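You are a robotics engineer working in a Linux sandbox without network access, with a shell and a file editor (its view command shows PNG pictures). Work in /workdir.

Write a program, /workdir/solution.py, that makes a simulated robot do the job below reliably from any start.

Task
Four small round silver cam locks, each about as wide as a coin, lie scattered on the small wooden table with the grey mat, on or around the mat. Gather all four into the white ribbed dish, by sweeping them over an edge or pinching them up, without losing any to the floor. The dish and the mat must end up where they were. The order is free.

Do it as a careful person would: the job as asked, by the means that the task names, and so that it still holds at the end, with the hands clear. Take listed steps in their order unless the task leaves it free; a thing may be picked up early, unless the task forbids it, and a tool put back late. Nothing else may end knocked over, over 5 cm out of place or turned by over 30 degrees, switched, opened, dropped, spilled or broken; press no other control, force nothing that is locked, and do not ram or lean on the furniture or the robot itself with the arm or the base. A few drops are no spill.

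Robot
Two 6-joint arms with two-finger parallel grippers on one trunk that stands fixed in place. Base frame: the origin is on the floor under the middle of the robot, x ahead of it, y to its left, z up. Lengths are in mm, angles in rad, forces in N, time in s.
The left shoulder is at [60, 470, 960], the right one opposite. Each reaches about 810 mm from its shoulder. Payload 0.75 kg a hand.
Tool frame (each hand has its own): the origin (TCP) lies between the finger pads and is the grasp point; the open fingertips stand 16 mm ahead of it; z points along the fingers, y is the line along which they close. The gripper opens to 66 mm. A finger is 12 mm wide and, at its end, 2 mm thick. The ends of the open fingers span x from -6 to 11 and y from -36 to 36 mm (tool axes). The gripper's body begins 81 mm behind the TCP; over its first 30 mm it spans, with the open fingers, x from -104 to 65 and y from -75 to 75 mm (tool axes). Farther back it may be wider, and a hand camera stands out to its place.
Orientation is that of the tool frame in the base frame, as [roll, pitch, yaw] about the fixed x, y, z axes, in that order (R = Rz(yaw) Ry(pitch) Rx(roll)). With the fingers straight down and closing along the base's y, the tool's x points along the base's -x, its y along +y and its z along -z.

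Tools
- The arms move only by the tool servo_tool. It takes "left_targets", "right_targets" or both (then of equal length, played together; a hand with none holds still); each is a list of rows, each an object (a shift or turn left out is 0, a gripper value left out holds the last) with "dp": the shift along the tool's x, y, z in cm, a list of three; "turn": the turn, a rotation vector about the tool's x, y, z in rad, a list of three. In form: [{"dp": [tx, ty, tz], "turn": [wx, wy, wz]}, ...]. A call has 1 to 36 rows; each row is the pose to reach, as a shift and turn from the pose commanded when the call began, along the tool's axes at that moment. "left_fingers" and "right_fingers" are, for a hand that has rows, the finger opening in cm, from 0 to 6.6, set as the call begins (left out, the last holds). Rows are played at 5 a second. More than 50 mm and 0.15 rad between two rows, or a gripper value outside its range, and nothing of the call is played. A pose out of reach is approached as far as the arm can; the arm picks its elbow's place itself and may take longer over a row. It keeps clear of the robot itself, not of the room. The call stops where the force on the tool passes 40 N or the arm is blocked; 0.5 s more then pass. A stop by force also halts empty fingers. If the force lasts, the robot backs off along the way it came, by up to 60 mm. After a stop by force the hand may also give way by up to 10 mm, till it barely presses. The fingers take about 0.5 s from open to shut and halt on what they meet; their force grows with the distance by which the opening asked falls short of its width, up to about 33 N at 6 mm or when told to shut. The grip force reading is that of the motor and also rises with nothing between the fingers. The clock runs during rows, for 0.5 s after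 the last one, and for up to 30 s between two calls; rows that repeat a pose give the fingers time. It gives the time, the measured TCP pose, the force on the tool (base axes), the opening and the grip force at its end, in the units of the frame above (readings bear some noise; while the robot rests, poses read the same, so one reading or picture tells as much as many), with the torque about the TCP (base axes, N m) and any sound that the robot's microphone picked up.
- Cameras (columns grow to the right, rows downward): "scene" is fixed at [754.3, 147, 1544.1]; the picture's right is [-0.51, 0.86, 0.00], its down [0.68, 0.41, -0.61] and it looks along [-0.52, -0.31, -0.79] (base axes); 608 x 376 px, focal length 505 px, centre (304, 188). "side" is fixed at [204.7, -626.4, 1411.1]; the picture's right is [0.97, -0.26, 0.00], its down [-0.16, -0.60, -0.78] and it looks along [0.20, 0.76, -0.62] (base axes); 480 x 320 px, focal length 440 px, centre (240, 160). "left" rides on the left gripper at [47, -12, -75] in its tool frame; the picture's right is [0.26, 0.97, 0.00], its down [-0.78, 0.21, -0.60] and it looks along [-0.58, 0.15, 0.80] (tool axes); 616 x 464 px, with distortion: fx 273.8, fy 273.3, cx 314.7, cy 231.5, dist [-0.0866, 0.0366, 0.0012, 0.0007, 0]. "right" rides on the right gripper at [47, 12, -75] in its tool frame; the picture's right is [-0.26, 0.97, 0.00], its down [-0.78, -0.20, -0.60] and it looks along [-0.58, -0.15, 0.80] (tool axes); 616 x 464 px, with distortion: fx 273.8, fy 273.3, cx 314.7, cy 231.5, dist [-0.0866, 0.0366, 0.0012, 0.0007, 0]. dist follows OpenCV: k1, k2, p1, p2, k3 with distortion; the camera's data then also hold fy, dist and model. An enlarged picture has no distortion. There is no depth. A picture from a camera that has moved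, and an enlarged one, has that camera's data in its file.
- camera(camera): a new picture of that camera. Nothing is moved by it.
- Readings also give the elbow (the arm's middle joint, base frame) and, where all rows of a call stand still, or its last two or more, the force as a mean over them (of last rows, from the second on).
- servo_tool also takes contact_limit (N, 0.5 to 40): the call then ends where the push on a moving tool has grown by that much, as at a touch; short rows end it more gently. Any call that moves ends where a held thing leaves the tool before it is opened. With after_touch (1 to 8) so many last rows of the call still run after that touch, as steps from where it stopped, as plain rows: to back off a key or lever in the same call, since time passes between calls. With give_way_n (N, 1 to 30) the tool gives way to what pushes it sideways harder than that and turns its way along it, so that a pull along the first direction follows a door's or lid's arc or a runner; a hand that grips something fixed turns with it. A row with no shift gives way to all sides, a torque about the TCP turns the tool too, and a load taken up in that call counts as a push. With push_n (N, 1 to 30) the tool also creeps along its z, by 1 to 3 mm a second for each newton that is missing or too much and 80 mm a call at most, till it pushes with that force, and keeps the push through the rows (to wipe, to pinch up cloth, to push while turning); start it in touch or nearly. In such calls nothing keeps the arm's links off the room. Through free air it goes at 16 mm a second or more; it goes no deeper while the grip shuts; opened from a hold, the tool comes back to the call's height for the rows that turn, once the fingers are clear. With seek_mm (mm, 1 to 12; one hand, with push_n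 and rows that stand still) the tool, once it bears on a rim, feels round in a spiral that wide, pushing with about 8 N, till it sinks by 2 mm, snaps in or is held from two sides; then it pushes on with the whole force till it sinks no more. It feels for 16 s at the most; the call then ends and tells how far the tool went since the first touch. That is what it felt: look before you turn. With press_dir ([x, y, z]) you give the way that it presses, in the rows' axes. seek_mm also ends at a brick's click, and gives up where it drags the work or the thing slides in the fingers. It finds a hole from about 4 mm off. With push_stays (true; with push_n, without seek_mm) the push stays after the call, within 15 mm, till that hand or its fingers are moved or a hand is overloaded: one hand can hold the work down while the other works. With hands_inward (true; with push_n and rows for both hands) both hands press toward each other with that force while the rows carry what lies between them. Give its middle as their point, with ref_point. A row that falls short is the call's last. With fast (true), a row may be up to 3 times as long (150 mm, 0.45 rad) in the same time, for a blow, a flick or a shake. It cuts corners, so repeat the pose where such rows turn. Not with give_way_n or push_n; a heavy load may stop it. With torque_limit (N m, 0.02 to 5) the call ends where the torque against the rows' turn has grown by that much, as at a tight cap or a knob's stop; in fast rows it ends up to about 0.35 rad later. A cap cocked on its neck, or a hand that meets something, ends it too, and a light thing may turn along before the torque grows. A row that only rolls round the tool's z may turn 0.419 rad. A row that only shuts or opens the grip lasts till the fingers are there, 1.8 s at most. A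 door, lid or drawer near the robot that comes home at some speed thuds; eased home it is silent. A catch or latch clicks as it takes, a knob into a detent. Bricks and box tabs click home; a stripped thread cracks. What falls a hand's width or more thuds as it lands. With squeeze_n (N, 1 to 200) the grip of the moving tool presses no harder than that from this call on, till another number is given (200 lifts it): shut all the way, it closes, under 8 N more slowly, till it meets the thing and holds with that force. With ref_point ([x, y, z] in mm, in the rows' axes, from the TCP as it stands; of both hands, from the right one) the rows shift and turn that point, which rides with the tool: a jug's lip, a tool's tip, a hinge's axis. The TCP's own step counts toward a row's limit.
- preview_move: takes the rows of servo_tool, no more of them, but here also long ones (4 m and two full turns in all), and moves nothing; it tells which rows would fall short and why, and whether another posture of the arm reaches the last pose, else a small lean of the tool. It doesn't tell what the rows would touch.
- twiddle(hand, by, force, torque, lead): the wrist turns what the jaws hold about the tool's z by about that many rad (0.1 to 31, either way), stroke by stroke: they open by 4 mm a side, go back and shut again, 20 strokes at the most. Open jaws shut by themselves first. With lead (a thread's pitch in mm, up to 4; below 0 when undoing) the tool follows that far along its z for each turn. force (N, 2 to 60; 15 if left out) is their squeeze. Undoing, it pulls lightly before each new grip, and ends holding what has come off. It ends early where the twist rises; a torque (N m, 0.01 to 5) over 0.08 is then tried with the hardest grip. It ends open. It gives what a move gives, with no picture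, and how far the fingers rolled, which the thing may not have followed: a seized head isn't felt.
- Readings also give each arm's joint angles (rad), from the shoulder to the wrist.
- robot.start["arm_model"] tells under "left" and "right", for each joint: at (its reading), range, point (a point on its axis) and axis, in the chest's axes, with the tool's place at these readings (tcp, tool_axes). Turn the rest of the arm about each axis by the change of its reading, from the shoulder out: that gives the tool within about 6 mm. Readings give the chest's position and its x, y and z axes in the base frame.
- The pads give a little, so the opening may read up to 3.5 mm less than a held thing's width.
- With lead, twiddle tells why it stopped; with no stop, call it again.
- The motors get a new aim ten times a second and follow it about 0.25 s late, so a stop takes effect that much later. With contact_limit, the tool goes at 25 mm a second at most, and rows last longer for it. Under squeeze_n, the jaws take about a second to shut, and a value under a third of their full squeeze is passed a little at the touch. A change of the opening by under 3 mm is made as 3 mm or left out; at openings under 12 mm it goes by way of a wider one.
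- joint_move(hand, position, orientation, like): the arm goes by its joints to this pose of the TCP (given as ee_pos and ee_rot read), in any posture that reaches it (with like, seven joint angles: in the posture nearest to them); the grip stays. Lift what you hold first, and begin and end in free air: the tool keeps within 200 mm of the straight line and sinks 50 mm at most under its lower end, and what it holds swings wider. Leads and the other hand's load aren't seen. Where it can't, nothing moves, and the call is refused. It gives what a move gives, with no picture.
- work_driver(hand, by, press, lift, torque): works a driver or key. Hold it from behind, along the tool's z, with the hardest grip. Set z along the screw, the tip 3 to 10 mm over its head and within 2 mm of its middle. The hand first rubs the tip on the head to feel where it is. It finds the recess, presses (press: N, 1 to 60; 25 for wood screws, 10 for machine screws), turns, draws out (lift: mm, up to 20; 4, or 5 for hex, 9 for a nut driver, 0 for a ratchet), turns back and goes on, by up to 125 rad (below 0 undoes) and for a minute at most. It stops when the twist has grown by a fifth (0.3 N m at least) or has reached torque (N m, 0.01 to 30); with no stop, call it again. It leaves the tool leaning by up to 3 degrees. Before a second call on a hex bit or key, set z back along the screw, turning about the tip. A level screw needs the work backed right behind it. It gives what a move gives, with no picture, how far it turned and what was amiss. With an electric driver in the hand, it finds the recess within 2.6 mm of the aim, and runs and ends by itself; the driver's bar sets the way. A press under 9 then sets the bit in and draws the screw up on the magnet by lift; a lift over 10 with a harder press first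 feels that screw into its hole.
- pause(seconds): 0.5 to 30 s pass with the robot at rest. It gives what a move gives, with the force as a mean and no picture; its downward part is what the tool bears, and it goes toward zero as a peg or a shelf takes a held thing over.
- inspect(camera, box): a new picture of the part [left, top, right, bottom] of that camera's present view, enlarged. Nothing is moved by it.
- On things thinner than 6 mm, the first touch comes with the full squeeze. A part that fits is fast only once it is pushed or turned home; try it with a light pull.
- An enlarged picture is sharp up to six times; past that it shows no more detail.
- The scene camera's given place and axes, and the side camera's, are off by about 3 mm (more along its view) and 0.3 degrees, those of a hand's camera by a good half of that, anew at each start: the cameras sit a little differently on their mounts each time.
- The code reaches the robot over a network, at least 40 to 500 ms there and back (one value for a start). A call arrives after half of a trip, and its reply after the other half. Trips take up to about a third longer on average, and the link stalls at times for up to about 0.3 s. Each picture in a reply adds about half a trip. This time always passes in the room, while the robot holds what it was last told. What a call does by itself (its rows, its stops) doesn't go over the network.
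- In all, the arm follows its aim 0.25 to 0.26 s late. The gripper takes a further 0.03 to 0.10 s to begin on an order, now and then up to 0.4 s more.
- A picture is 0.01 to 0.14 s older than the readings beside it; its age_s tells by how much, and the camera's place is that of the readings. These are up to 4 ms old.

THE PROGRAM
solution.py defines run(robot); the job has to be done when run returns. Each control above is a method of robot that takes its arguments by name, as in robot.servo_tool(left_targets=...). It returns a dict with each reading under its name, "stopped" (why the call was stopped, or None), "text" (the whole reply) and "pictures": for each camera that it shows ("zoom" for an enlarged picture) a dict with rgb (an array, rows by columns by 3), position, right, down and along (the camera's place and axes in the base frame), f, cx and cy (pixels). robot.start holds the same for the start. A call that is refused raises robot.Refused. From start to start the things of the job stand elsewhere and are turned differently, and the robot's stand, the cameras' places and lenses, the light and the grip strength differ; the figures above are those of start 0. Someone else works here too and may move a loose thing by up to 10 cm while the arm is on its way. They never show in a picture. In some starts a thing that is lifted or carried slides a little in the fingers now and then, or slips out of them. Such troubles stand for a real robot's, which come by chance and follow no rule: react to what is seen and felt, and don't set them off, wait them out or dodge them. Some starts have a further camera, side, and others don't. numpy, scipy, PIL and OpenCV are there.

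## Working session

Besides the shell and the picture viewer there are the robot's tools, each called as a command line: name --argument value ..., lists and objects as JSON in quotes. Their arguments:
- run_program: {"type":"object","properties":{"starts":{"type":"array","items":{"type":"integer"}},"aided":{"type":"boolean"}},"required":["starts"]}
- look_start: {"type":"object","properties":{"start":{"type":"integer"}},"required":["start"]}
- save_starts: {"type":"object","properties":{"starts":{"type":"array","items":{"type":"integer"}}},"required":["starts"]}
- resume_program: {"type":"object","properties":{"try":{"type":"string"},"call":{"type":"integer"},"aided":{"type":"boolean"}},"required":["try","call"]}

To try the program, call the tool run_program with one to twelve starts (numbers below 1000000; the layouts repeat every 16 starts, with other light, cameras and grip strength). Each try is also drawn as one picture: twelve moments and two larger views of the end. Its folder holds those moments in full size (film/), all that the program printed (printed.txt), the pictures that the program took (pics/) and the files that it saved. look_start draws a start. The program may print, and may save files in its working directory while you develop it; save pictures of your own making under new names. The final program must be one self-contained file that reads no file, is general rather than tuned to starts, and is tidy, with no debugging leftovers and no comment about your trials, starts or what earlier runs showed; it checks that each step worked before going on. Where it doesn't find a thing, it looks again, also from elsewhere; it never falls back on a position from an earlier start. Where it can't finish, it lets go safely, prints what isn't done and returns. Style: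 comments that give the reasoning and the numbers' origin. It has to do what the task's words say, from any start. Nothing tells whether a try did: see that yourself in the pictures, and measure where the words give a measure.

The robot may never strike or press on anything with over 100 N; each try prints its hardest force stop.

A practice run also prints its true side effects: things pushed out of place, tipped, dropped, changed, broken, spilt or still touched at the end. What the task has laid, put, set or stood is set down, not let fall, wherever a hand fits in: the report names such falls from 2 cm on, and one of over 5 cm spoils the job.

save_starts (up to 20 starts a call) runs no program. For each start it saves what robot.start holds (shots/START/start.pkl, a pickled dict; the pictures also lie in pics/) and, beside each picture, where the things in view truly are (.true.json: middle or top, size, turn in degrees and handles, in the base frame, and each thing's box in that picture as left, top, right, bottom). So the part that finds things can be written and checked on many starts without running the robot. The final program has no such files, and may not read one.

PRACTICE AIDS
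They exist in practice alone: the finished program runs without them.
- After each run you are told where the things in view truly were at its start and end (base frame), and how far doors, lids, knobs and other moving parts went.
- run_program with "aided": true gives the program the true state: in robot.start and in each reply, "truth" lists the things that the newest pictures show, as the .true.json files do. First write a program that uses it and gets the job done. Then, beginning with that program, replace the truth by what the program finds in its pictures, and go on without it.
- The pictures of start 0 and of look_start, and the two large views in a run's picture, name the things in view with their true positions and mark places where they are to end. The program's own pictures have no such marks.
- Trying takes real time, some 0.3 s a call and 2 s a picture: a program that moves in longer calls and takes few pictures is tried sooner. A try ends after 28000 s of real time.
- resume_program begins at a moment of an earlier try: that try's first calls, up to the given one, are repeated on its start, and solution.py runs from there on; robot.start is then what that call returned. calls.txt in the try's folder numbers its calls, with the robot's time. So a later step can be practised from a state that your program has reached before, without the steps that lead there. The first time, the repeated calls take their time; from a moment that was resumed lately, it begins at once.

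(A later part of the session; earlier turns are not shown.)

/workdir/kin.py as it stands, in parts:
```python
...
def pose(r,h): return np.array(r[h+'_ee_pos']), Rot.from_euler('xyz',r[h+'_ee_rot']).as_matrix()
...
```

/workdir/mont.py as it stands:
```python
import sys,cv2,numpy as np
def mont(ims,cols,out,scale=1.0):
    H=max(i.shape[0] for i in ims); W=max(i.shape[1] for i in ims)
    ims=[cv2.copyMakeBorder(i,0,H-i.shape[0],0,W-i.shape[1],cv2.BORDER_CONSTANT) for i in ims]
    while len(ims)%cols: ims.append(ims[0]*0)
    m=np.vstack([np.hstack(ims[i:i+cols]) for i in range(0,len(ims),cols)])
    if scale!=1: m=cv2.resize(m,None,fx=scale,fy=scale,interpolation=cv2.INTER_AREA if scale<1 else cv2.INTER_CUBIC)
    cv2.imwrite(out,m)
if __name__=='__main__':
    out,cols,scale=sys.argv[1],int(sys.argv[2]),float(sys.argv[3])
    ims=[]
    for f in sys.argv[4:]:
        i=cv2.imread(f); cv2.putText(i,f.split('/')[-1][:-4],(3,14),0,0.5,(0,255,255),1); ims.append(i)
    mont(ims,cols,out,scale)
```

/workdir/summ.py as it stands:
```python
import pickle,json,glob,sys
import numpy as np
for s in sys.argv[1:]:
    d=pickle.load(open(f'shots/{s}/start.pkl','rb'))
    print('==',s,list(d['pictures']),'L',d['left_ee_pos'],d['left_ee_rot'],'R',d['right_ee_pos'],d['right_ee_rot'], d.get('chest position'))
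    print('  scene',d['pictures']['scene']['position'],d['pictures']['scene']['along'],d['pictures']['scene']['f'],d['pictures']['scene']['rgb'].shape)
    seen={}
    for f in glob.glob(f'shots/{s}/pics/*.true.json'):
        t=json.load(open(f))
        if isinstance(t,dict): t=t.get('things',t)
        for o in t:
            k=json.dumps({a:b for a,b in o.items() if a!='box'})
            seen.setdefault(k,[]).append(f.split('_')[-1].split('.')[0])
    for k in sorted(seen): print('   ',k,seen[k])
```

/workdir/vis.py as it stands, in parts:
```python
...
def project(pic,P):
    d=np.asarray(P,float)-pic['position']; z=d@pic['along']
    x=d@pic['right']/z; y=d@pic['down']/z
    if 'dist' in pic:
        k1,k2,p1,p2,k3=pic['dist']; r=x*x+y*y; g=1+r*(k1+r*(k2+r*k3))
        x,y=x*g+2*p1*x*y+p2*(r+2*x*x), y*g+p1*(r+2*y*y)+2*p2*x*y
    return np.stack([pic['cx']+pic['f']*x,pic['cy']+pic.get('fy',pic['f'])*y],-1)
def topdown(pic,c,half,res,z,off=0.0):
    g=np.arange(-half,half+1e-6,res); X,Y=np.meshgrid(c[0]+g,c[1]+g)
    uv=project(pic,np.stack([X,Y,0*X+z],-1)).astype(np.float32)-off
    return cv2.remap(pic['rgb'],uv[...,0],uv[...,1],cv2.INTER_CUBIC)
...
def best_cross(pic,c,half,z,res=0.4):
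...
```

View /workdir/v/a.png

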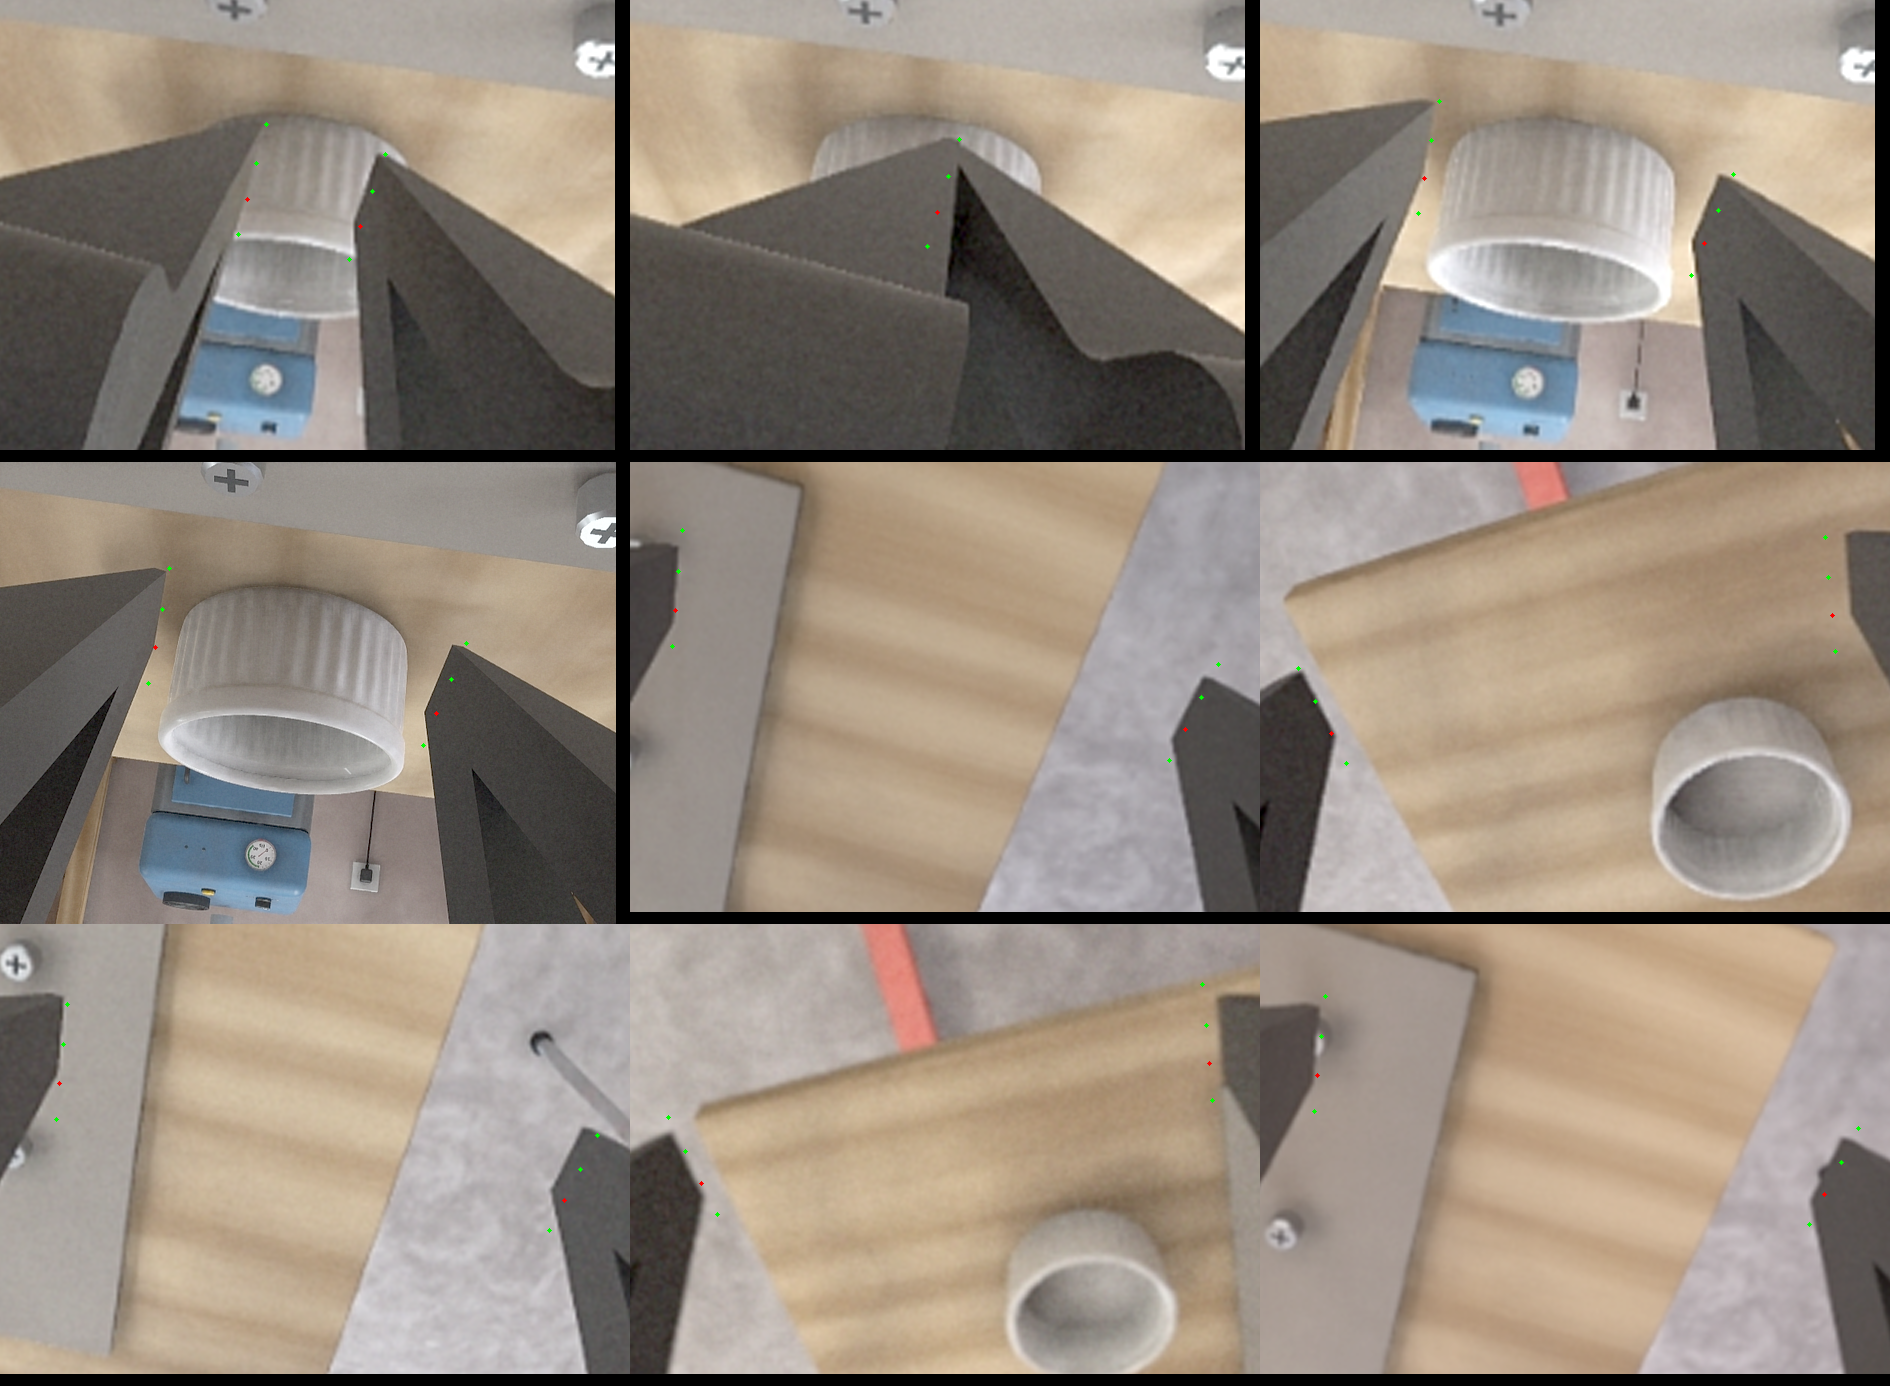

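```bash
cd /workdir; cat > an5.py <<'E'
import pickle,sys,numpy as np,cv2
from vis import *
from kin import *
from mont import mont
from scipy.optimize import least_squares
np.set_printoptions(suppress=True,linewidth=200)
out=[]
for run in ['runs/004_start13','runs/004_start17','runs/004_start35']:
  L=pickle.load(open(run+'/log.pkl','rb'))
  dish=[o['centre'] for o in L[0][3]['truth'] if o['name']=='ramekin'][0]
  for tag,h,c,r in L:
    if tag!='pic':
        last=r; continue
    pic=r['pictures'][h]; locks=np.array([o['centre'] for o in L[0][3]['truth'] if o['name']=='cam lock'])+[0,0,6]
    obs=[]
    for l in locks:
        b=best_cross(pic,l,32,800)
        if b[0]>.75: obs.append((l,project(pic,b[1]),b[0],b[1]-l))
    p,R=pose(last,h)
    def moved(x):
        M=Rot.from_rotvec(x[3:]).as_matrix(); q=dict(pic); q['position']=p+x[:3]+M@(pic['position']-p)
        for k in('right','down','along'): q[k]=M@pic[k]
        return q
    f=lambda x:np.r_[np.concatenate([project(moved(x),o[0])-o[1] for o in obs]),x[:3]*.002]
    s=least_squares(f,np.zeros(6),x_scale=[1,1,1,.01,.01,.01])
    out.append((h,pic,moved(s.x),[o[0] for o in obs],dish))
pickle.dump(out,open('v/pnp.pkl','wb'))
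ims=[]
for k in (0,1,5,14,15,29):
    h,_,pic,lk,dish=out[k]
    im=topdown(pic,dish,75,.25,826)[:,:,::-1].copy()
    def circ(r,z,col):
        for a in np.radians(np.arange(0,360,10)):
            P=np.array([dish[0]+r*np.cos(a),dish[1]+r*np.sin(a),z]); c=pic['position']; Q=c+(P-c)*(826-c[2])/(z-c[2])
            cv2.circle(im,(int((Q[0]-dish[0]+75)*4),int((Q[1]-dish[1]+75)*4)),1,col,-1)
    circ(44.5,824,(0,0,255)); circ(40,824,(255,0,0)); circ(40,781,(0,160,0)); circ(36,785,(255,0,255))
    ims.append(im)
mont(ims,3,'v/a.png')
E
python3 an5.py
```

```text
(no output)
```

View /workdir/v/a.png

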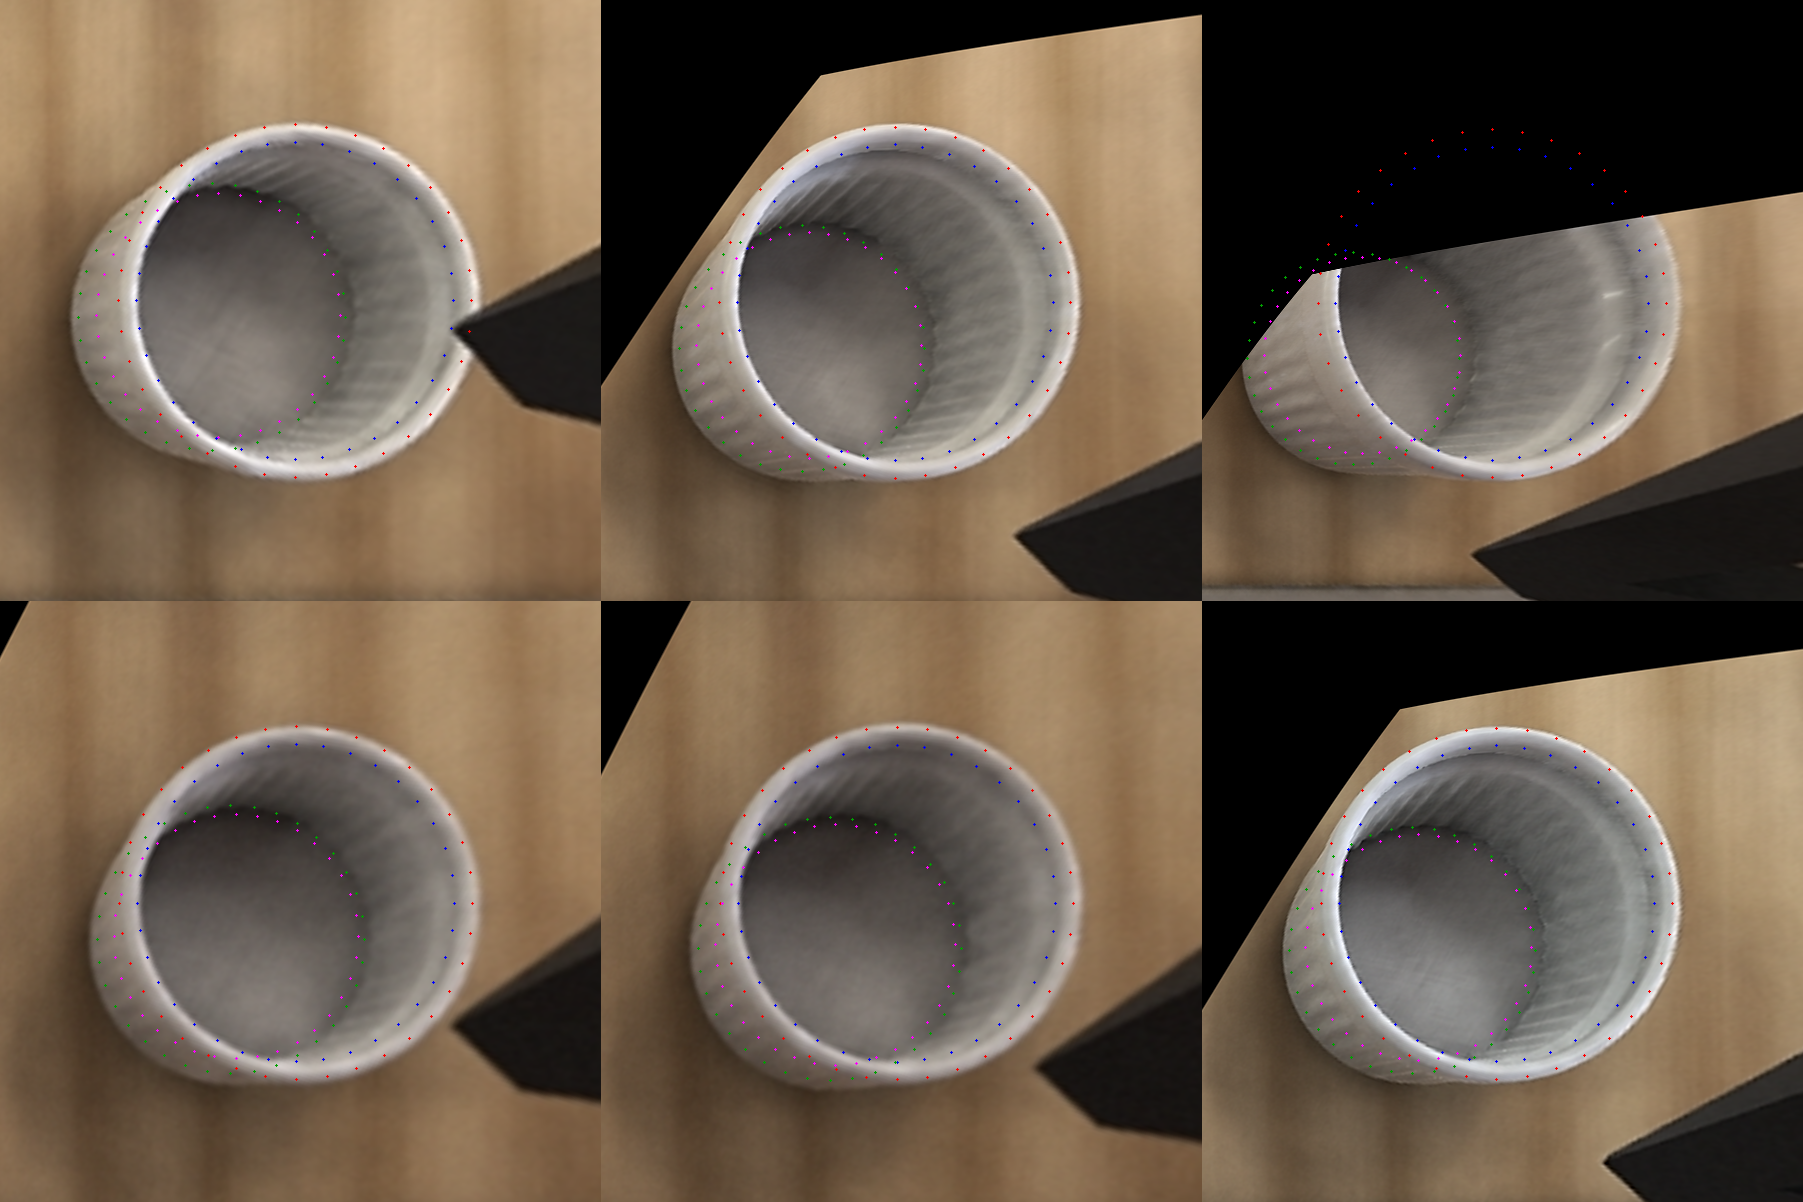

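save_starts --starts '[16,21,26,42,51,58,67,74,83,100,101,102,103,104,105,106,107,108,109,110]'

```text
shots/16: start.pkl, pics/000_scene.true.json, pics/000_right.true.json, pics/000_left.true.json, pics/000_side.true.json
shots/21: start.pkl, pics/000_scene.true.json, pics/000_right.true.json, pics/000_left.true.json, pics/000_side.true.json
shots/26: start.pkl, pics/000_scene.true.json, pics/000_right.true.json, pics/000_left.true.json, pics/000_side.true.json
shots/42: start.pkl, pics/000_scene.true.json, pics/000_right.true.json, pics/000_left.true.json, pics/000_side.true.json
shots/51: start.pkl, pics/000_scene.true.json, pics/000_right.true.json, pics/000_left.true.json, pics/000_side.true.json
shots/58: start.pkl, pics/000_scene.true.json, pics/000_right.true.json, pics/000_left.true.json, pics/000_side.true.json
shots/67: start.pkl, pics/000_scene.true.json, pics/000_right.true.json, pics/000_left.true.json, pics/000_side.true.json
shots/74: start.pkl, pics/000_scene.true.json, pics/000_right.true.json, pics/000_left.true.json, pics/000_side.true.json
shots/83: start.pkl, pics/000_scene.true.json, pics/000_right.true.json, pics/000_left.true.json, pics/000_side.true.json
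shots/100: start.pkl, pics/000_scene.true.json, pics/000_right.true.json, pics/000_left.true.json, pics/000_side.true.json
shots/101: start.pkl, pics/000_scene.true.json, pics/000_right.true.json, pics/000_left.true.json, pics/000_side.true.json
shots/102: start.pkl, pics/000_scene.true.json, pics/000_right.true.json, pics/000_left.true.json, pics/000_side.true.json
shots/103: start.pkl, pics/000_scene.true.json, pics/000_right.true.json, pics/000_left.true.json, pics/000_side.true.json
shots/104: start.pkl, pics/000_scene.true.json, pics/000_right.true.json, pics/000_left.true.json, pics/000_side.true.json
shots/105: start.pkl, pics/000_scene.true.json, pics/000_right.true.json, pics/000_left.true.json, pics/000_side.true.json
shots/106: start.pkl, pics/000_scene.true.json, pics/000_right.true.json, pics/000_left.true.json, pics/000_side.true.json
shots/107: start.pkl, pics/000_scene.true.json, pics/000_right.true.json, pics/000_left.true.json, pics/000_side.true.json
shots/108: start.pkl, pics/000_scene.true.json, pics/000_right.true.json, pics/000_left.true.json, pics/000_side.true.json
shots/109: start.pkl, pics/000_scene.true.json, pics/000_right.true.json, pics/000_left.true.json, pics/000_side.true.json
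shots/110: start.pkl, pics/000_scene.true.json, pics/000_right.true.json, pics/000_left.true.json, pics/000_side.true.json
```

```bash
cd /workdir; python3 summ.py 16 21 26 42 51 58 67 74 83 $(seq 100 110) | grep -E "^==|scene \[|ramekin" | cut -c1-170
```

```text
== 16 ['scene', 'right', 'left', 'side'] L [341.4, 92.8, 1011.6] [3.129, -0.009, 3.14] R [346.7, -233.7, 1035.2] [-3.137, -0.009, -3.14] [0.2, -0.0, 960.0]
  scene [ 385.8   90.1 1677.3] [-0.0471 -0.2651 -0.9631] 516.5 (376, 608, 3)
    {"name": "ramekin", "centre": [478.0, -190.0, 803.0], "size": [90.0, 88.0, 46.0], "yaw": 0.0, "tilt": 0, "foot_top_z": [780.0, 826.0]} ['side', 'scene', 'right', 'lef
== 21 ['scene', 'right', 'left', 'side'] L [361.4, 279.0, 1035.1] [3.135, -0.009, 3.14] R [279.5, -76.9, 1059.0] [-3.129, -0.007, 3.142] [0.0, -0.0, 960.2]
  scene [ 891.8 -285.5 1396.9] [-0.5902  0.4624 -0.6617] 512.8 (376, 608, 3)
    {"name": "ramekin", "centre": [570.0, -11.0, 803.0], "size": [90.0, 88.0, 46.0], "yaw": 0.0, "tilt": 0, "foot_top_z": [780.0, 826.0]} ['side', 'scene', 'right', 'left
== 26 ['scene', 'right', 'left', 'side'] L [271.5, 102.5, 1061.4] [3.133, -0.005, -3.141] R [328.9, -131.9, 1049.3] [-3.133, -0.007, -3.141] [0.1, 0.2, 960.0]
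  scene [ 836.3  197.6 1481.7] [-0.5679 -0.3072 -0.7636] 516.5 (376, 608, 3)
    {"name": "ramekin", "centre": [513.0, -140.0, 803.0], "size": [90.0, 88.0, 46.0], "yaw": 0.0, "tilt": 0, "foot_top_z": [780.0, 826.0]} ['side', 'scene', 'right', 'lef
== 42 ['scene', 'right', 'left', 'side'] L [335.3, 114.7, 1012.4] [3.133, -0.007, 3.141] R [311.0, -170.7, 1096.7] [-3.133, -0.005, -3.142] [-0.0, -0.2, 959.9]
  scene [ 866.7  310.7 1386.1] [-0.6257 -0.4899 -0.6071] 493.1 (376, 608, 3)
    {"name": "ramekin", "centre": [513.0, -140.0, 803.0], "size": [90.0, 88.0, 46.0], "yaw": 0.0, "tilt": 0, "foot_top_z": [780.0, 826.0]} ['side', 'scene', 'right', 'lef
== 51 ['scene', 'right', 'left', 'side'] L [330.5, 126.7, 1013.0] [3.133, -0.009, 3.14] R [370.7, -193.2, 1013.2] [-3.133, -0.009, 3.141] [0.3, 0.0, 960.2]
  scene [ 675.7  392.6 1480.2] [-0.3929 -0.5602 -0.7293] 492.6 (376, 608, 3)
    {"name": "ramekin", "centre": [520.0, -110.0, 803.0], "size": [90.0, 88.0, 46.0], "yaw": 0.0, "tilt": 0, "foot_top_z": [780.0, 826.0]} ['side', 'scene', 'right', 'lef
== 58 ['scene', 'right', 'left', 'side'] L [328.1, 133.4, 1036.0] [3.133, -0.007, -3.142] R [312.2, -168.8, 1095.0] [-3.136, -0.005, -3.14] [-0.0, -0.1, 960.0]
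  scene [ 944.6 -246.1 1388.8] [-0.726   0.2737 -0.6309] 503.8 (376, 608, 3)
    {"name": "ramekin", "centre": [513.0, -140.0, 803.0], "size": [90.0, 88.0, 46.0], "yaw": 0.0, "tilt": 0, "foot_top_z": [780.0, 826.0]} ['side', 'scene', 'right', 'lef
== 67 ['scene', 'right', 'left', 'side'] L [328.0, 133.0, 1012.9] [3.133, -0.009, 3.141] R [269.3, -106.7, 1065.7] [-3.131, -0.004, -3.142] [-0.1, -0.1, 960.0]
  scene [ 295.6 -585.  1383.2] [ 0.1372  0.7957 -0.5899] 516.5 (376, 608, 3)
    {"name": "ramekin", "centre": [520.0, -110.0, 803.0], "size": [90.0, 88.0, 46.0], "yaw": 0.0, "tilt": 0, "foot_top_z": [780.0, 826.0]} ['side', 'scene', 'right', 'lef
== 74 ['scene', 'right', 'left', 'side'] L [330.9, 126.1, 1013.2] [3.133, -0.007, 3.14] R [321.0, -149.6, 1013.3] [-3.131, -0.007, -3.14] [-0.2, 0.0, 959.9]
  scene [ 787.8  232.3 1516.6] [-0.5282 -0.3744 -0.7621] 491.7 (376, 608, 3)
    {"name": "ramekin", "centre": [513.0, -140.0, 803.0], "size": [90.0, 88.0, 46.0], "yaw": 0.0, "tilt": 0, "foot_top_z": [780.0, 826.0]} ['side', 'scene', 'right', 'lef
== 83 ['scene', 'right', 'left', 'side'] L [327.6, 133.8, 1012.8] [3.133, -0.009, 3.14] R [321.7, -147.3, 1013.3] [-3.133, -0.005, -3.14] [0.0, -0.1, 959.9]
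  scene [ 623.9  456.9 1469.4] [-0.3125 -0.6412 -0.7009] 516.5 (376, 608, 3)
    {"name": "ramekin", "centre": [520.0, -110.0, 803.0], "size": [90.0, 88.0, 46.0], "yaw": 0.0, "tilt": 0, "foot_top_z": [780.0, 826.0]} ['side', 'scene', 'right', 'lef
== 100 ['scene', 'right', 'left', 'side'] L [284.9, 55.3, 1064.6] [3.129, -0.007, 3.14] R [291.1, -201.9, 1122.9] [-3.133, -0.005, -3.142] [-0.1, -0.1, 959.9]
  scene [ 769.6  313.3 1411. ] [-0.5538 -0.5389 -0.6347] 490.1 (376, 608, 3)
    {"name": "ramekin", "centre": [489.0, -190.0, 803.0], "size": [90.0, 88.0, 46.0], "yaw": 0.0, "tilt": 0, "foot_top_z": [780.0, 826.0]} ['side', 'scene', 'right', 'lef
== 101 ['scene', 'right', 'left', 'side'] L [301.3, 187.1, 1106.2] [3.133, -0.007, -3.142] R [346.8, -71.4, 1038.4] [-3.13, -0.009, -3.141] [0.1, 0.1, 959.9]
  scene [ 914.   247.7 1489.7] [-0.6063 -0.2306 -0.761 ] 496.2 (376, 608, 3)
    {"name": "ramekin", "centre": [570.0, -11.0, 803.0], "size": [90.0, 88.0, 46.0], "yaw": 0.0, "tilt": 0, "foot_top_z": [780.0, 826.0]} ['side', 'scene', 'right', 'left
== 102 ['scene', 'right', 'left', 'side'] L [328.8, 131.7, 1013.3] [3.134, -0.005, 3.14] R [266.4, -117.1, 1067.7] [-3.131, -0.004, -3.14] [0.2, 0.0, 959.9]
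  scene [ 779.  -441.5 1420.1] [-0.4995  0.532  -0.6837] 494.6 (376, 608, 3)
    {"name": "ramekin", "centre": [508.0, -140.0, 803.0], "size": [90.0, 88.0, 46.0], "yaw": 0.0, "tilt": 0, "foot_top_z": [780.0, 826.0]} ['side', 'scene', 'right', 'lef
== 103 ['scene', 'right', 'left', 'side'] L [277.0, 87.7, 1053.6] [3.131, -0.005, -3.142] R [321.9, -146.5, 1013.4] [-3.133, -0.005, -3.14] [-0.1, 0.2, 960.0]
  scene [ 852.7   39.2 1538.2] [-0.5757 -0.1166 -0.8093] 471.2 (376, 608, 3)
    {"name": "ramekin", "centre": [540.0, -140.0, 803.0], "size": [90.0, 88.0, 46.0], "yaw": 0.0, "tilt": 0, "foot_top_z": [780.0, 826.0]} ['side', 'scene', 'right', 'lef
== 104 ['scene', 'right', 'left', 'side'] L [287.6, 207.3, 1131.1] [3.134, -0.007, -3.141] R [288.1, -36.7, 1047.0] [-3.129, -0.005, -3.141] [-0.1, 0.0, 960.1]
  scene [ 498.6  245.8 1665.5] [-0.0995 -0.2477 -0.9637] 516.5 (376, 608, 3)
    {"name": "ramekin", "centre": [570.0, -15.0, 803.0], "size": [90.0, 88.0, 46.0], "yaw": 0.0, "tilt": 0, "foot_top_z": [780.0, 826.0]} ['side', 'scene', 'right', 'left
== 105 ['scene', 'right', 'left', 'side'] L [334.8, 115.0, 1012.8] [3.133, -0.009, 3.14] R [384.0, -296.6, 1093.8] [-3.138, -0.007, -3.14] [0.1, -0.0, 960.0]
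  scene [ 852.8  239.1 1369.8] [-0.6779 -0.4388 -0.5899] 499.9 (376, 608, 3)
    {"name": "ramekin", "centre": [470.0, -195.0, 803.0], "size": [90.0, 88.0, 46.0], "yaw": 0.0, "tilt": 0, "foot_top_z": [780.0, 826.0]} ['side', 'scene', 'right', 'lef
== 106 ['scene', 'right', 'left', 'side'] L [335.7, 112.8, 1042.3] [3.133, -0.007, -3.142] R [392.8, -205.2, 1013.3] [-3.135, -0.007, -3.142] [-0.0, 0.0, 960.0]
  scene [ 732.6  244.2 1531.6] [-0.4584 -0.4055 -0.7908] 491.1 (376, 608, 3)
    {"name": "ramekin", "centre": [513.0, -140.0, 803.0], "size": [90.0, 88.0, 46.0], "yaw": 0.0, "tilt": 0, "foot_top_z": [780.0, 826.0]} ['side', 'scene', 'right', 'lef
== 107 ['scene', 'right', 'left', 'side'] L [275.2, 91.7, 1075.8] [3.13, -0.007, 3.14] R [311.1, -169.2, 1105.1] [-3.131, -0.007, -3.14] [0.1, 0.0, 960.1]
  scene [ 591.5  458.8 1432.6] [-0.26   -0.7212 -0.6421] 516.5 (376, 608, 3)
    {"name": "ramekin", "centre": [520.0, -168.0, 803.0], "size": [90.0, 88.0, 46.0], "yaw": 0.0, "tilt": 0, "foot_top_z": [780.0, 826.0]} ['side', 'scene', 'right', 'lef
== 108 ['scene', 'right', 'left', 'side'] L [268.0, 111.7, 1072.8] [3.131, -0.005, 3.14] R [326.7, -136.4, 1013.0] [-3.131, -0.005, -3.14] [0.1, 0.2, 960.0]
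  scene [ 641.5  549.7 1340.3] [-0.3398 -0.7704 -0.5394] 497.6 (376, 608, 3)
    {"name": "ramekin", "centre": [520.0, -99.0, 803.0], "size": [90.0, 88.0, 46.0], "yaw": 0.0, "tilt": 0, "foot_top_z": [780.0, 826.0]} ['side', 'scene', 'right', 'left
== 109 ['scene', 'right', 'left', 'side'] L [266.3, 116.5, 1081.2] [3.131, -0.005, 3.14] R [321.5, -148.1, 1013.5] [-3.135, -0.007, -3.14] [-0.0, -0.1, 960.2]
  scene [ 825.1  179.  1518.5] [-0.574  -0.2491 -0.7801] 465.9 (376, 608, 3)
    {"name": "ramekin", "centre": [520.0, -96.0, 803.0], "size": [90.0, 88.0, 46.0], "yaw": 0.0, "tilt": 0, "foot_top_z": [780.0, 826.0]} ['side', 'scene', 'right', 'left
== 110 ['scene', 'right', 'left', 'side'] L [279.7, 76.6, 1083.0] [3.129, -0.005, 3.141] R [316.4, -160.1, 1085.6] [-3.133, -0.007, -3.139] [0.1, -0.1, 959.8]
  scene [ 843.4 -232.4 1494. ] [-0.6091  0.2275 -0.7598] 486.5 (376, 608, 3)
    {"name": "ramekin", "centre": [491.0, -190.0, 803.0], "size": [90.0, 88.0, 46.0], "yaw": 0.0, "tilt": 0, "foot_top_z": [780.0, 826.0]} ['side', 'scene', 'right', 'lef
```

```bash
cd /workdir; mkdir -p src; cat > src/a_head.py <<'E'
"""Pinch up the four cam locks one by one and set them down in the ribbed dish.

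The fixed cameras tell where things lie. The arms read their own pose only to some millimetres and
degrees, so each pinch and each set-down is aimed anew with the hand's camera, whose error is the
fingers' error and cancels out. Lengths are in mm, angles in rad.
"""
import cv2
import numpy as np
from scipy import ndimage
from scipy.optimize import least_squares
from scipy.spatial.transform import Rotation

UP = np.array([0.0, 0.0, 1.0])

# The things of the job, measured in enlarged pictures.
LOCKS = 4
LOCK_RADIUS, LOCK_HEIGHT = 7.5, 12.0
CROSS_ARM, CROSS_BAR = 4.05, 0.95     # half length and half width of the black cross on a lock
MAT_THICKNESS = 8.0
RIM_RADIUS, RIM_TUBE = 42.5, 2.2      # the rim is a round bead; a dish's place is the bead's middle
RIM_HEIGHT = 44.0                     # bead above the table
DISH_DEPTH = 39.0                     # bead above the dish's floor
DISH_INSIDE, DISH_FOOT = 38.5, 41.5   # radius of the wall inside, and outside at the foot


def unit(v):
    return v / np.linalg.norm(v, axis=-1, keepdims=True)


def level(angle):
    """Horizontal unit vector(s) with this heading."""
    return np.stack([np.cos(angle), np.sin(angle), np.zeros_like(angle)], -1)


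def apart(a, b):
    """Horizontal distance."""
    return np.linalg.norm((np.asarray(a) - np.asarray(b))[..., :2], axis=-1)

E
cat > src/b_vision.py <<'E'

# ---------------------------------------------------------------------------------------- pictures

def project(pic, points):
    """Pixels of base-frame points; what lies behind or far beside the camera falls off the picture."""
    d = np.asarray(points, float) - pic["position"]
    depth = np.maximum(d @ pic["along"], 1e-3)
    x, y = np.clip(d @ pic["right"] / depth, -3, 3), np.clip(d @ pic["down"] / depth, -3, 3)
    if "dist" in pic:
        k1, k2, p1, p2, k3 = pic["dist"]
        r = x * x + y * y
        g = 1 + r * (k1 + r * (k2 + r * k3))
        x, y = (x * g + 2 * p1 * x * y + p2 * (r + 2 * x * x),
                y * g + p1 * (r + 2 * y * y) + 2 * p2 * x * y)
    return np.stack([pic["cx"] + pic["f"] * x, pic["cy"] + pic.get("fy", pic["f"]) * y], -1)


def colours(pic, points):
    """The picture's colours at a 2-D array of points, NaN where they are out of view."""
    uv = (project(pic, points) - 0.5).astype(np.float32)
    return cv2.remap(pic["rgb"].astype(np.float32), uv[..., 0], uv[..., 1], cv2.INTER_LINEAR,
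                     borderMode=cv2.BORDER_CONSTANT, borderValue=(np.nan,) * 3)


def pixel_size(pic, point):
    return (point - pic["position"]) @ pic["along"] / pic["f"]


def level_grid(centre, half, step):
    """Square of points in the horizontal plane through centre; sampling it gives a view from above."""
    g = np.arange(-round(half / step), round(half / step) + 1) * step
    x, y = np.meshgrid(g, g)
    return centre + np.stack([x, y, 0 * x], -1)


def correlate(image, pattern, window, floor):
    """Normalised correlation within a window; contrast under floor counts as noise."""
    def spread(a, kernel):
        return cv2.filter2D(a, -1, kernel.astype(np.float32), borderType=cv2.BORDER_CONSTANT)
    seen = np.isfinite(image)
    image = np.where(seen, image - np.mean(image[seen]), 0).astype(np.float32)
    window = window / window.sum()
    variance = np.maximum(spread(image ** 2, window) - spread(image, window) ** 2, 0)
    scores = []
    for p in pattern:
        p = p - (p * window).sum()
        scores.append(spread(image, p * window / np.sqrt((p * p * window).sum())))
    whole = spread(seen.astype(np.float32), window) > 0.999
    return np.array(scores) / np.sqrt(variance + floor ** 2) * whole


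def peaks(score, radius, least):
    """(row, column) of the local maxima above least, the best first."""
    found = np.argwhere((score == ndimage.maximum_filter(score, 2 * radius + 1)) & (score > least))
    return sorted(map(tuple, found), key=lambda at: -score[at])


def is_wood(rgb):
    """Wood has half as much blue as red; mat, dish and floor keep over 0.75 under any colour cast."""
    return (rgb[..., 2] < 0.70 * rgb[..., 0]) & (rgb[..., 1] > 0.58 * rgb[..., 0]) & (rgb[..., 0] > 45)


# -------------------------------------------------------------------------------------------- dish

def dish_edges(pic, centre):
    """The dish's three clear edges: points on them, and normals toward their darker side.

    They are the far rim against the table, the near rim against the inside, and the near foot.
    """
    out = level(np.linspace(0, 2 * np.pi, 72, endpoint=False))
    points, normals = [], []
    for radius, drop, tube, side, facing in ((RIM_RADIUS, 0, RIM_TUBE, 1, -1),
                                             (RIM_RADIUS, 0, RIM_TUBE, -1, 1),
                                             (DISH_FOOT - RIM_TUBE, RIM_HEIGHT - 4, RIM_TUBE, 1, 1)):
        ring = centre + radius * out - drop * UP
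        view = unit(pic["position"] - ring)
        normal = side * unit(np.cross(np.cross(UP, out), view))
        use = facing * (view * out).sum(1) > (0.15 if drop else -0.1 if facing < 0 else 0.0)
        points.append((ring + tube * normal)[use])
        normals.append(normal[use])
    return np.vstack(points), np.vstack(normals)


def fit_dish(pic, centre):
    """Pull the dish's outline onto the picture's edges; its known size gives the distance.

    Returns the centre and the share of the outline that lies on an edge.
    """
    size = pixel_size(pic, centre)
    step = max(0.25, size / 2)
    for reach in (9, 6, 4, 2.5, 2.5):
        points, normals = dish_edges(pic, centre)
        offsets = np.arange(-reach - 2 * step, reach + 2.5 * step, step)
        rgb = colours(pic, points[:, None] + offsets[:, None] * normals[:, None])
        white = np.log(rgb[..., 2] + 10)                    # blue parts white from wood best
        fall = np.nan_to_num(white[:, :-4] - white[:, 4:])
        finger = rgb[..., 0] < 0.3 * np.nanmedian(rgb[..., 0]) if np.isfinite(rgb).any() else True
        fall *= ~(finger[:, 4:] | finger[:, :-4])
        best = fall.argmax(1)
        use = fall.max(1) > 0.1
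        if use.sum() < 15:
            return centre, 0.0
        near = np.maximum(fall - 0.6 * fall.max(1, keepdims=True), 0)
        near *= abs(np.arange(fall.shape[1]) - best[:, None]) <= 3
        shift = ((near * offsets[2:-2]).sum(1) / np.maximum(near.sum(1), 1e-9))[use]
        fit = least_squares(lambda m: np.r_[normals[use] @ m - shift, 0.002 * m], np.zeros(3),
                            loss="cauchy", f_scale=max(reach / 4, 0.6))
        centre = centre + fit.x
    return centre, np.sum(abs(fit.fun[:-3]) < max(0.8, 0.6 * size)) / len(points)


def dish_guesses(pic, around, half, heights):
    """Places where a white ring of the rim's size shows at one of these heights, the best first."""
    step = 2.0
    r = apart(level_grid(np.zeros(3), 54, step), np.zeros(3))
    ring = np.exp(-0.5 * ((r - RIM_RADIUS) / 2.5) ** 2)
    guesses = []
    for z in heights:
        grid = level_grid(np.array([around[0], around[1], z]), half + 54, step)
        white = np.log(colours(pic, grid)[..., 2] + 20)
        if np.isfinite(white).any():
            white[np.isnan(white)] = np.nanmedian(white)
            score = correlate(white, [ring], abs(r - RIM_RADIUS) < 10, 0.05)[0]
            guesses += [(score[at], grid[at]) for at in peaks(score, 15, 0.12)[:3]]
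    return [place for _, place in sorted(guesses, key=lambda g: -g[0])]


def find_dish(pic, around, half, heights):
    """The best fitting dish in this picture, as (centre, share of outline seen)."""
    best = (None, 0.0)
    for guess in dish_guesses(pic, around, half, heights)[:8]:
        centre, share = fit_dish(pic, guess)
        if share > best[1] and min(heights) - 30 < centre[2] < max(heights) + 30:
            best = (centre, share)
    return best

E
cat > build.sh <<'E'
#!/bin/bash
# build.sh [dbg]: concatenates src into main.py, and into solution.py (with the logging wrapper if asked)
cd /workdir; cat src/[a-y]_*.py > main.py
if [ -n "$1" ]; then cat main.py $@ > solution.py; else cp main.py solution.py; fi
E
chmod +x build.sh; cat src/[a-y]_*.py > main.py
cat > t1.py <<'E'
import pickle,glob,json,time,warnings
from main import *
np.set_printoptions(suppress=True,linewidth=200,precision=1)
for s in sorted(int(d.split('/')[1]) for d in glob.glob('shots/*')):
    r=pickle.load(open(f'shots/{s}/start.pkl','rb'))
    T=json.load(open(f'shots/{s}/pics/000_scene.true.json'))['things']; D=np.array([o['centre'] for o in T if o['name']=='ramekin'][0])+[0,0,21]
    o=f'{s:4d}'
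    for cam in('scene','side','right'):
        t=time.time(); c,sh=find_dish(r['pictures'][cam],[500,0],400,np.arange(660,1000,30))
        o+=' | %s %.2f %s %.1fs'%(cam,sh,None if c is None else c-D,time.time()-t)
    print(o)
E
python3 t1.py
```

```text
   0 | scene 0.74 [3.3 2.7 7.3] 0.6s | side 0.78 [-6.5 -8.4 14.9] 0.5s | right 0.83 [-11.7  29.7   8.5] 0.6s
   1 | scene 0.81 [-4.9 12.2 10.7] 0.5s | side 0.81 [-2.1 -8.5 11.1] 0.5s | right 0.78 [-10.1  23.6   8.5] 0.6s
   2 | scene 0.74 [ 2.8 -8.5 10.9] 0.5s | side 0.81 [-3.6  6.6  7. ] 0.5s | right 0.62 [-15.8 -15.1   2.9] 0.6s
   3 | scene 0.72 [ 1.1 -0.2  9.5] 0.5s | side 0.89 [-1.3 -4.6  9.2] 0.5s | right 0.74 [-7.2 12.6 17. ] 0.5s
   4 | scene 0.81 [ 5.6 -9.3 10.8] 0.5s | side 0.87 [-1.8  5.9 13.2] 0.5s | right 0.75 [-12.3  -4.2  -5.6] 0.5s
   5 | scene 0.76 [1.6 3.7 5.1] 0.5s | side 0.71 [  9.1 -15.6   8.8] 0.5s | right 0.72 [-3.5 -9.4 -3.5] 0.6s
   6 | scene 0.96 [  6.  -10.8  10.3] 0.5s | side 0.77 [-0.   8.5 11.9] 0.5s | right 0.52 [ 22.6 -11.8  27.7] 0.5s
   7 | scene 0.74 [6.5 7.7 7.2] 0.5s | side 0.91 [2.3 0.9 8.6] 0.5s | right 0.66 [ -0.  -13.   18.2] 0.5s
   8 | scene 0.84 [ 6.  -1.8 17.5] 0.5s | side 0.77 [-0.4  2.5  5.9] 0.5s | right 0.69 [ -5.8 -23.    8.3] 0.5s
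   9 | scene 0.70 [ 2.9 -1.5  1. ] 0.5s | side 0.97 [ 5.9 -5.5 14.3] 0.5s | right 0.61 [-12.6 -10.3  -6.5] 0.6s
  10 | scene 0.73 [ 4.8 -0.3 13.2] 0.5s | side 0.96 [-1.9  1.4  5.4] 0.5s | right 0.71 [-0.9 -9.   7.3] 0.6s
  11 | scene 0.83 [-2.   4.5  8.8] 0.5s | side 0.81 [ 0.4 -0.3  9.1] 0.5s | right 0.83 [  5.4 -17.5  24.1] 0.6s
  12 | scene 0.77 [5.6 5.1 7.1] 0.5s | side 0.81 [ 2.  -0.9  5.6] 0.6s | right 0.84 [ 3.1 -3.5 12.7] 0.6s
  13 | scene 0.76 [ 7.  -4.4  7.8] 0.6s | side 0.81 [ 1.3  0.6 13.5] 0.6s | right 0.62 [-20.6   7.4   3.2] 0.6s
  14 | scene 0.97 [ 9.3 -6.6 10.1] 0.6s | side 0.77 [-1.1  3.4  8.4] 0.5s | right 0.71 [-8.3 -2.4  0.5] 0.6s
  15 | scene 0.78 [0.8 7.  7.7] 0.5s | side 0.95 [-0.4  2.  -0.3] 0.5s | right 0.56 [-20.8  -3.1   0.9] 0.6s
  16 | scene 0.68 [-0.5  6.2  8.7] 0.5s | side 0.79 [ 8.9 -8.3  9. ] 0.5s | right 0.33 [  77.1   22.7 -117.1] 0.5s
  21 | scene 0.82 [  9.8 -11.2  15.4] 0.5s | side 0.79 [-2.3  1.6  9.7] 0.5s | right 0.59 [-12.4 -11.5  -0.2] 0.6s
  26 | scene 0.76 [11.6  0.8 10.1] 0.5s | side 0.84 [ 1.4 -9.9 15. ] 0.5s | right 0.72 [-2.4 -4.8  5.2] 0.6s
  42 | scene 0.73 [3.9 8.5 4.7] 0.5s | side 0.96 [-3.3 -0.9  5.2] 0.5s | right 0.73 [-1.1 -6.  12.7] 0.5s
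  51 | scene 0.79 [-1.8  6.8 11.6] 0.5s | side 0.92 [2.6 0.6 5.3] 0.5s | right 0.17 [ 50.5 -76.1 172.7] 0.6s
  58 | scene 0.75 [9.2 1.8 7.1] 0.5s | side 0.76 [-1.   1.6 10.4] 0.6s | right 0.74 [-0.2 -6.4  9.3] 0.6s
  67 | scene 0.73 [ -7.6 -11.    7.9] 0.6s | side 0.82 [-0.1  4.9 11.9] 0.5s | right 0.82 [-9.1 12.8 16.1] 0.6s
  74 | scene 0.69 [ 4.5  9.  13.8] 0.5s | side 0.80 [-0.1 -3.8  6.3] 0.6s | right 0.66 [-2.5 -3.9  5.9] 0.6s
  83 | scene 0.77 [-0.1  6.2  8.5] 0.5s | side 0.96 [ 0.3 -3.5  5.5] 0.5s | right 0.81 [-10.4  10.8  16.8] 0.5s
 100 | scene 0.78 [ 4.1  9.1 10.6] 0.5s | side 0.75 [-0.5 -0.6  5.3] 0.6s | right 0.75 [-14.7  -1.   -7.4] 0.6s
 101 | scene 0.86 [ 3.5 -1.1 14.7] 0.6s | side 0.79 [-1.8  9.6 14.2] 0.6s | right 0.65 [-5.8 -6.9 -4.9] 0.6s
 102 | scene 0.93 [ 3.5 -2.4 13. ] 0.6s | side 0.83 [-0.   3.7  3.5] 0.5s | right 0.54 [19.9 -3.7 43.9] 0.6s
 103 | scene 0.81 [10.8  1.2 10.5] 0.5s | side 0.75 [-3.9  9.4  7.6] 0.5s | right 0.75 [-3.2 -8.  10.2] 0.6s
 104 | scene 0.75 [-0.3  0.8  3.1] 0.5s | side 0.60 [ 6.3 11.6 -0.2] 0.6s | right 0.74 [ -2.6 -26.6   4. ] 0.6s
 105 | scene 0.75 [7.4 6.8 4. ] 0.5s | side 0.87 [-2.2 -0.1  5.7] 0.5s | right 0.61 [-4.9 -4.9  1.8] 0.5s
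 106 | scene 0.71 [ 5.8  3.4 10.7] 0.5s | side 0.73 [ 6.4 -4.8 15.6] 0.5s | right 0.26 [ 339.8 -137.9    5.2] 0.6s
 107 | scene 0.77 [-0.3  9.4  5.3] 0.5s | side 0.94 [-3.1 -7.6 13.4] 0.5s | right 0.84 [  8.2 -12.2  15.8] 0.5s
 108 | scene 0.77 [ 3.7 11.3 11.7] 0.5s | side 0.94 [ 0.1 -1.   4.8] 0.5s | right 0.75 [-1.9 -3.3 12.5] 0.5s
 109 | scene 0.74 [ 5.5 -2.  13.1] 0.5s | side 0.61 [5.2 9.5 5.4] 0.5s | right 0.66 [-19.7   8.4   1.5] 0.5s
 110 | scene 0.72 [-5.   0.6  3.1] 0.5s | side 0.75 [ 5.9  9.  11.6] 0.5s | right 0.71 [-7.8 -0.6  3.8] 0.5s
```

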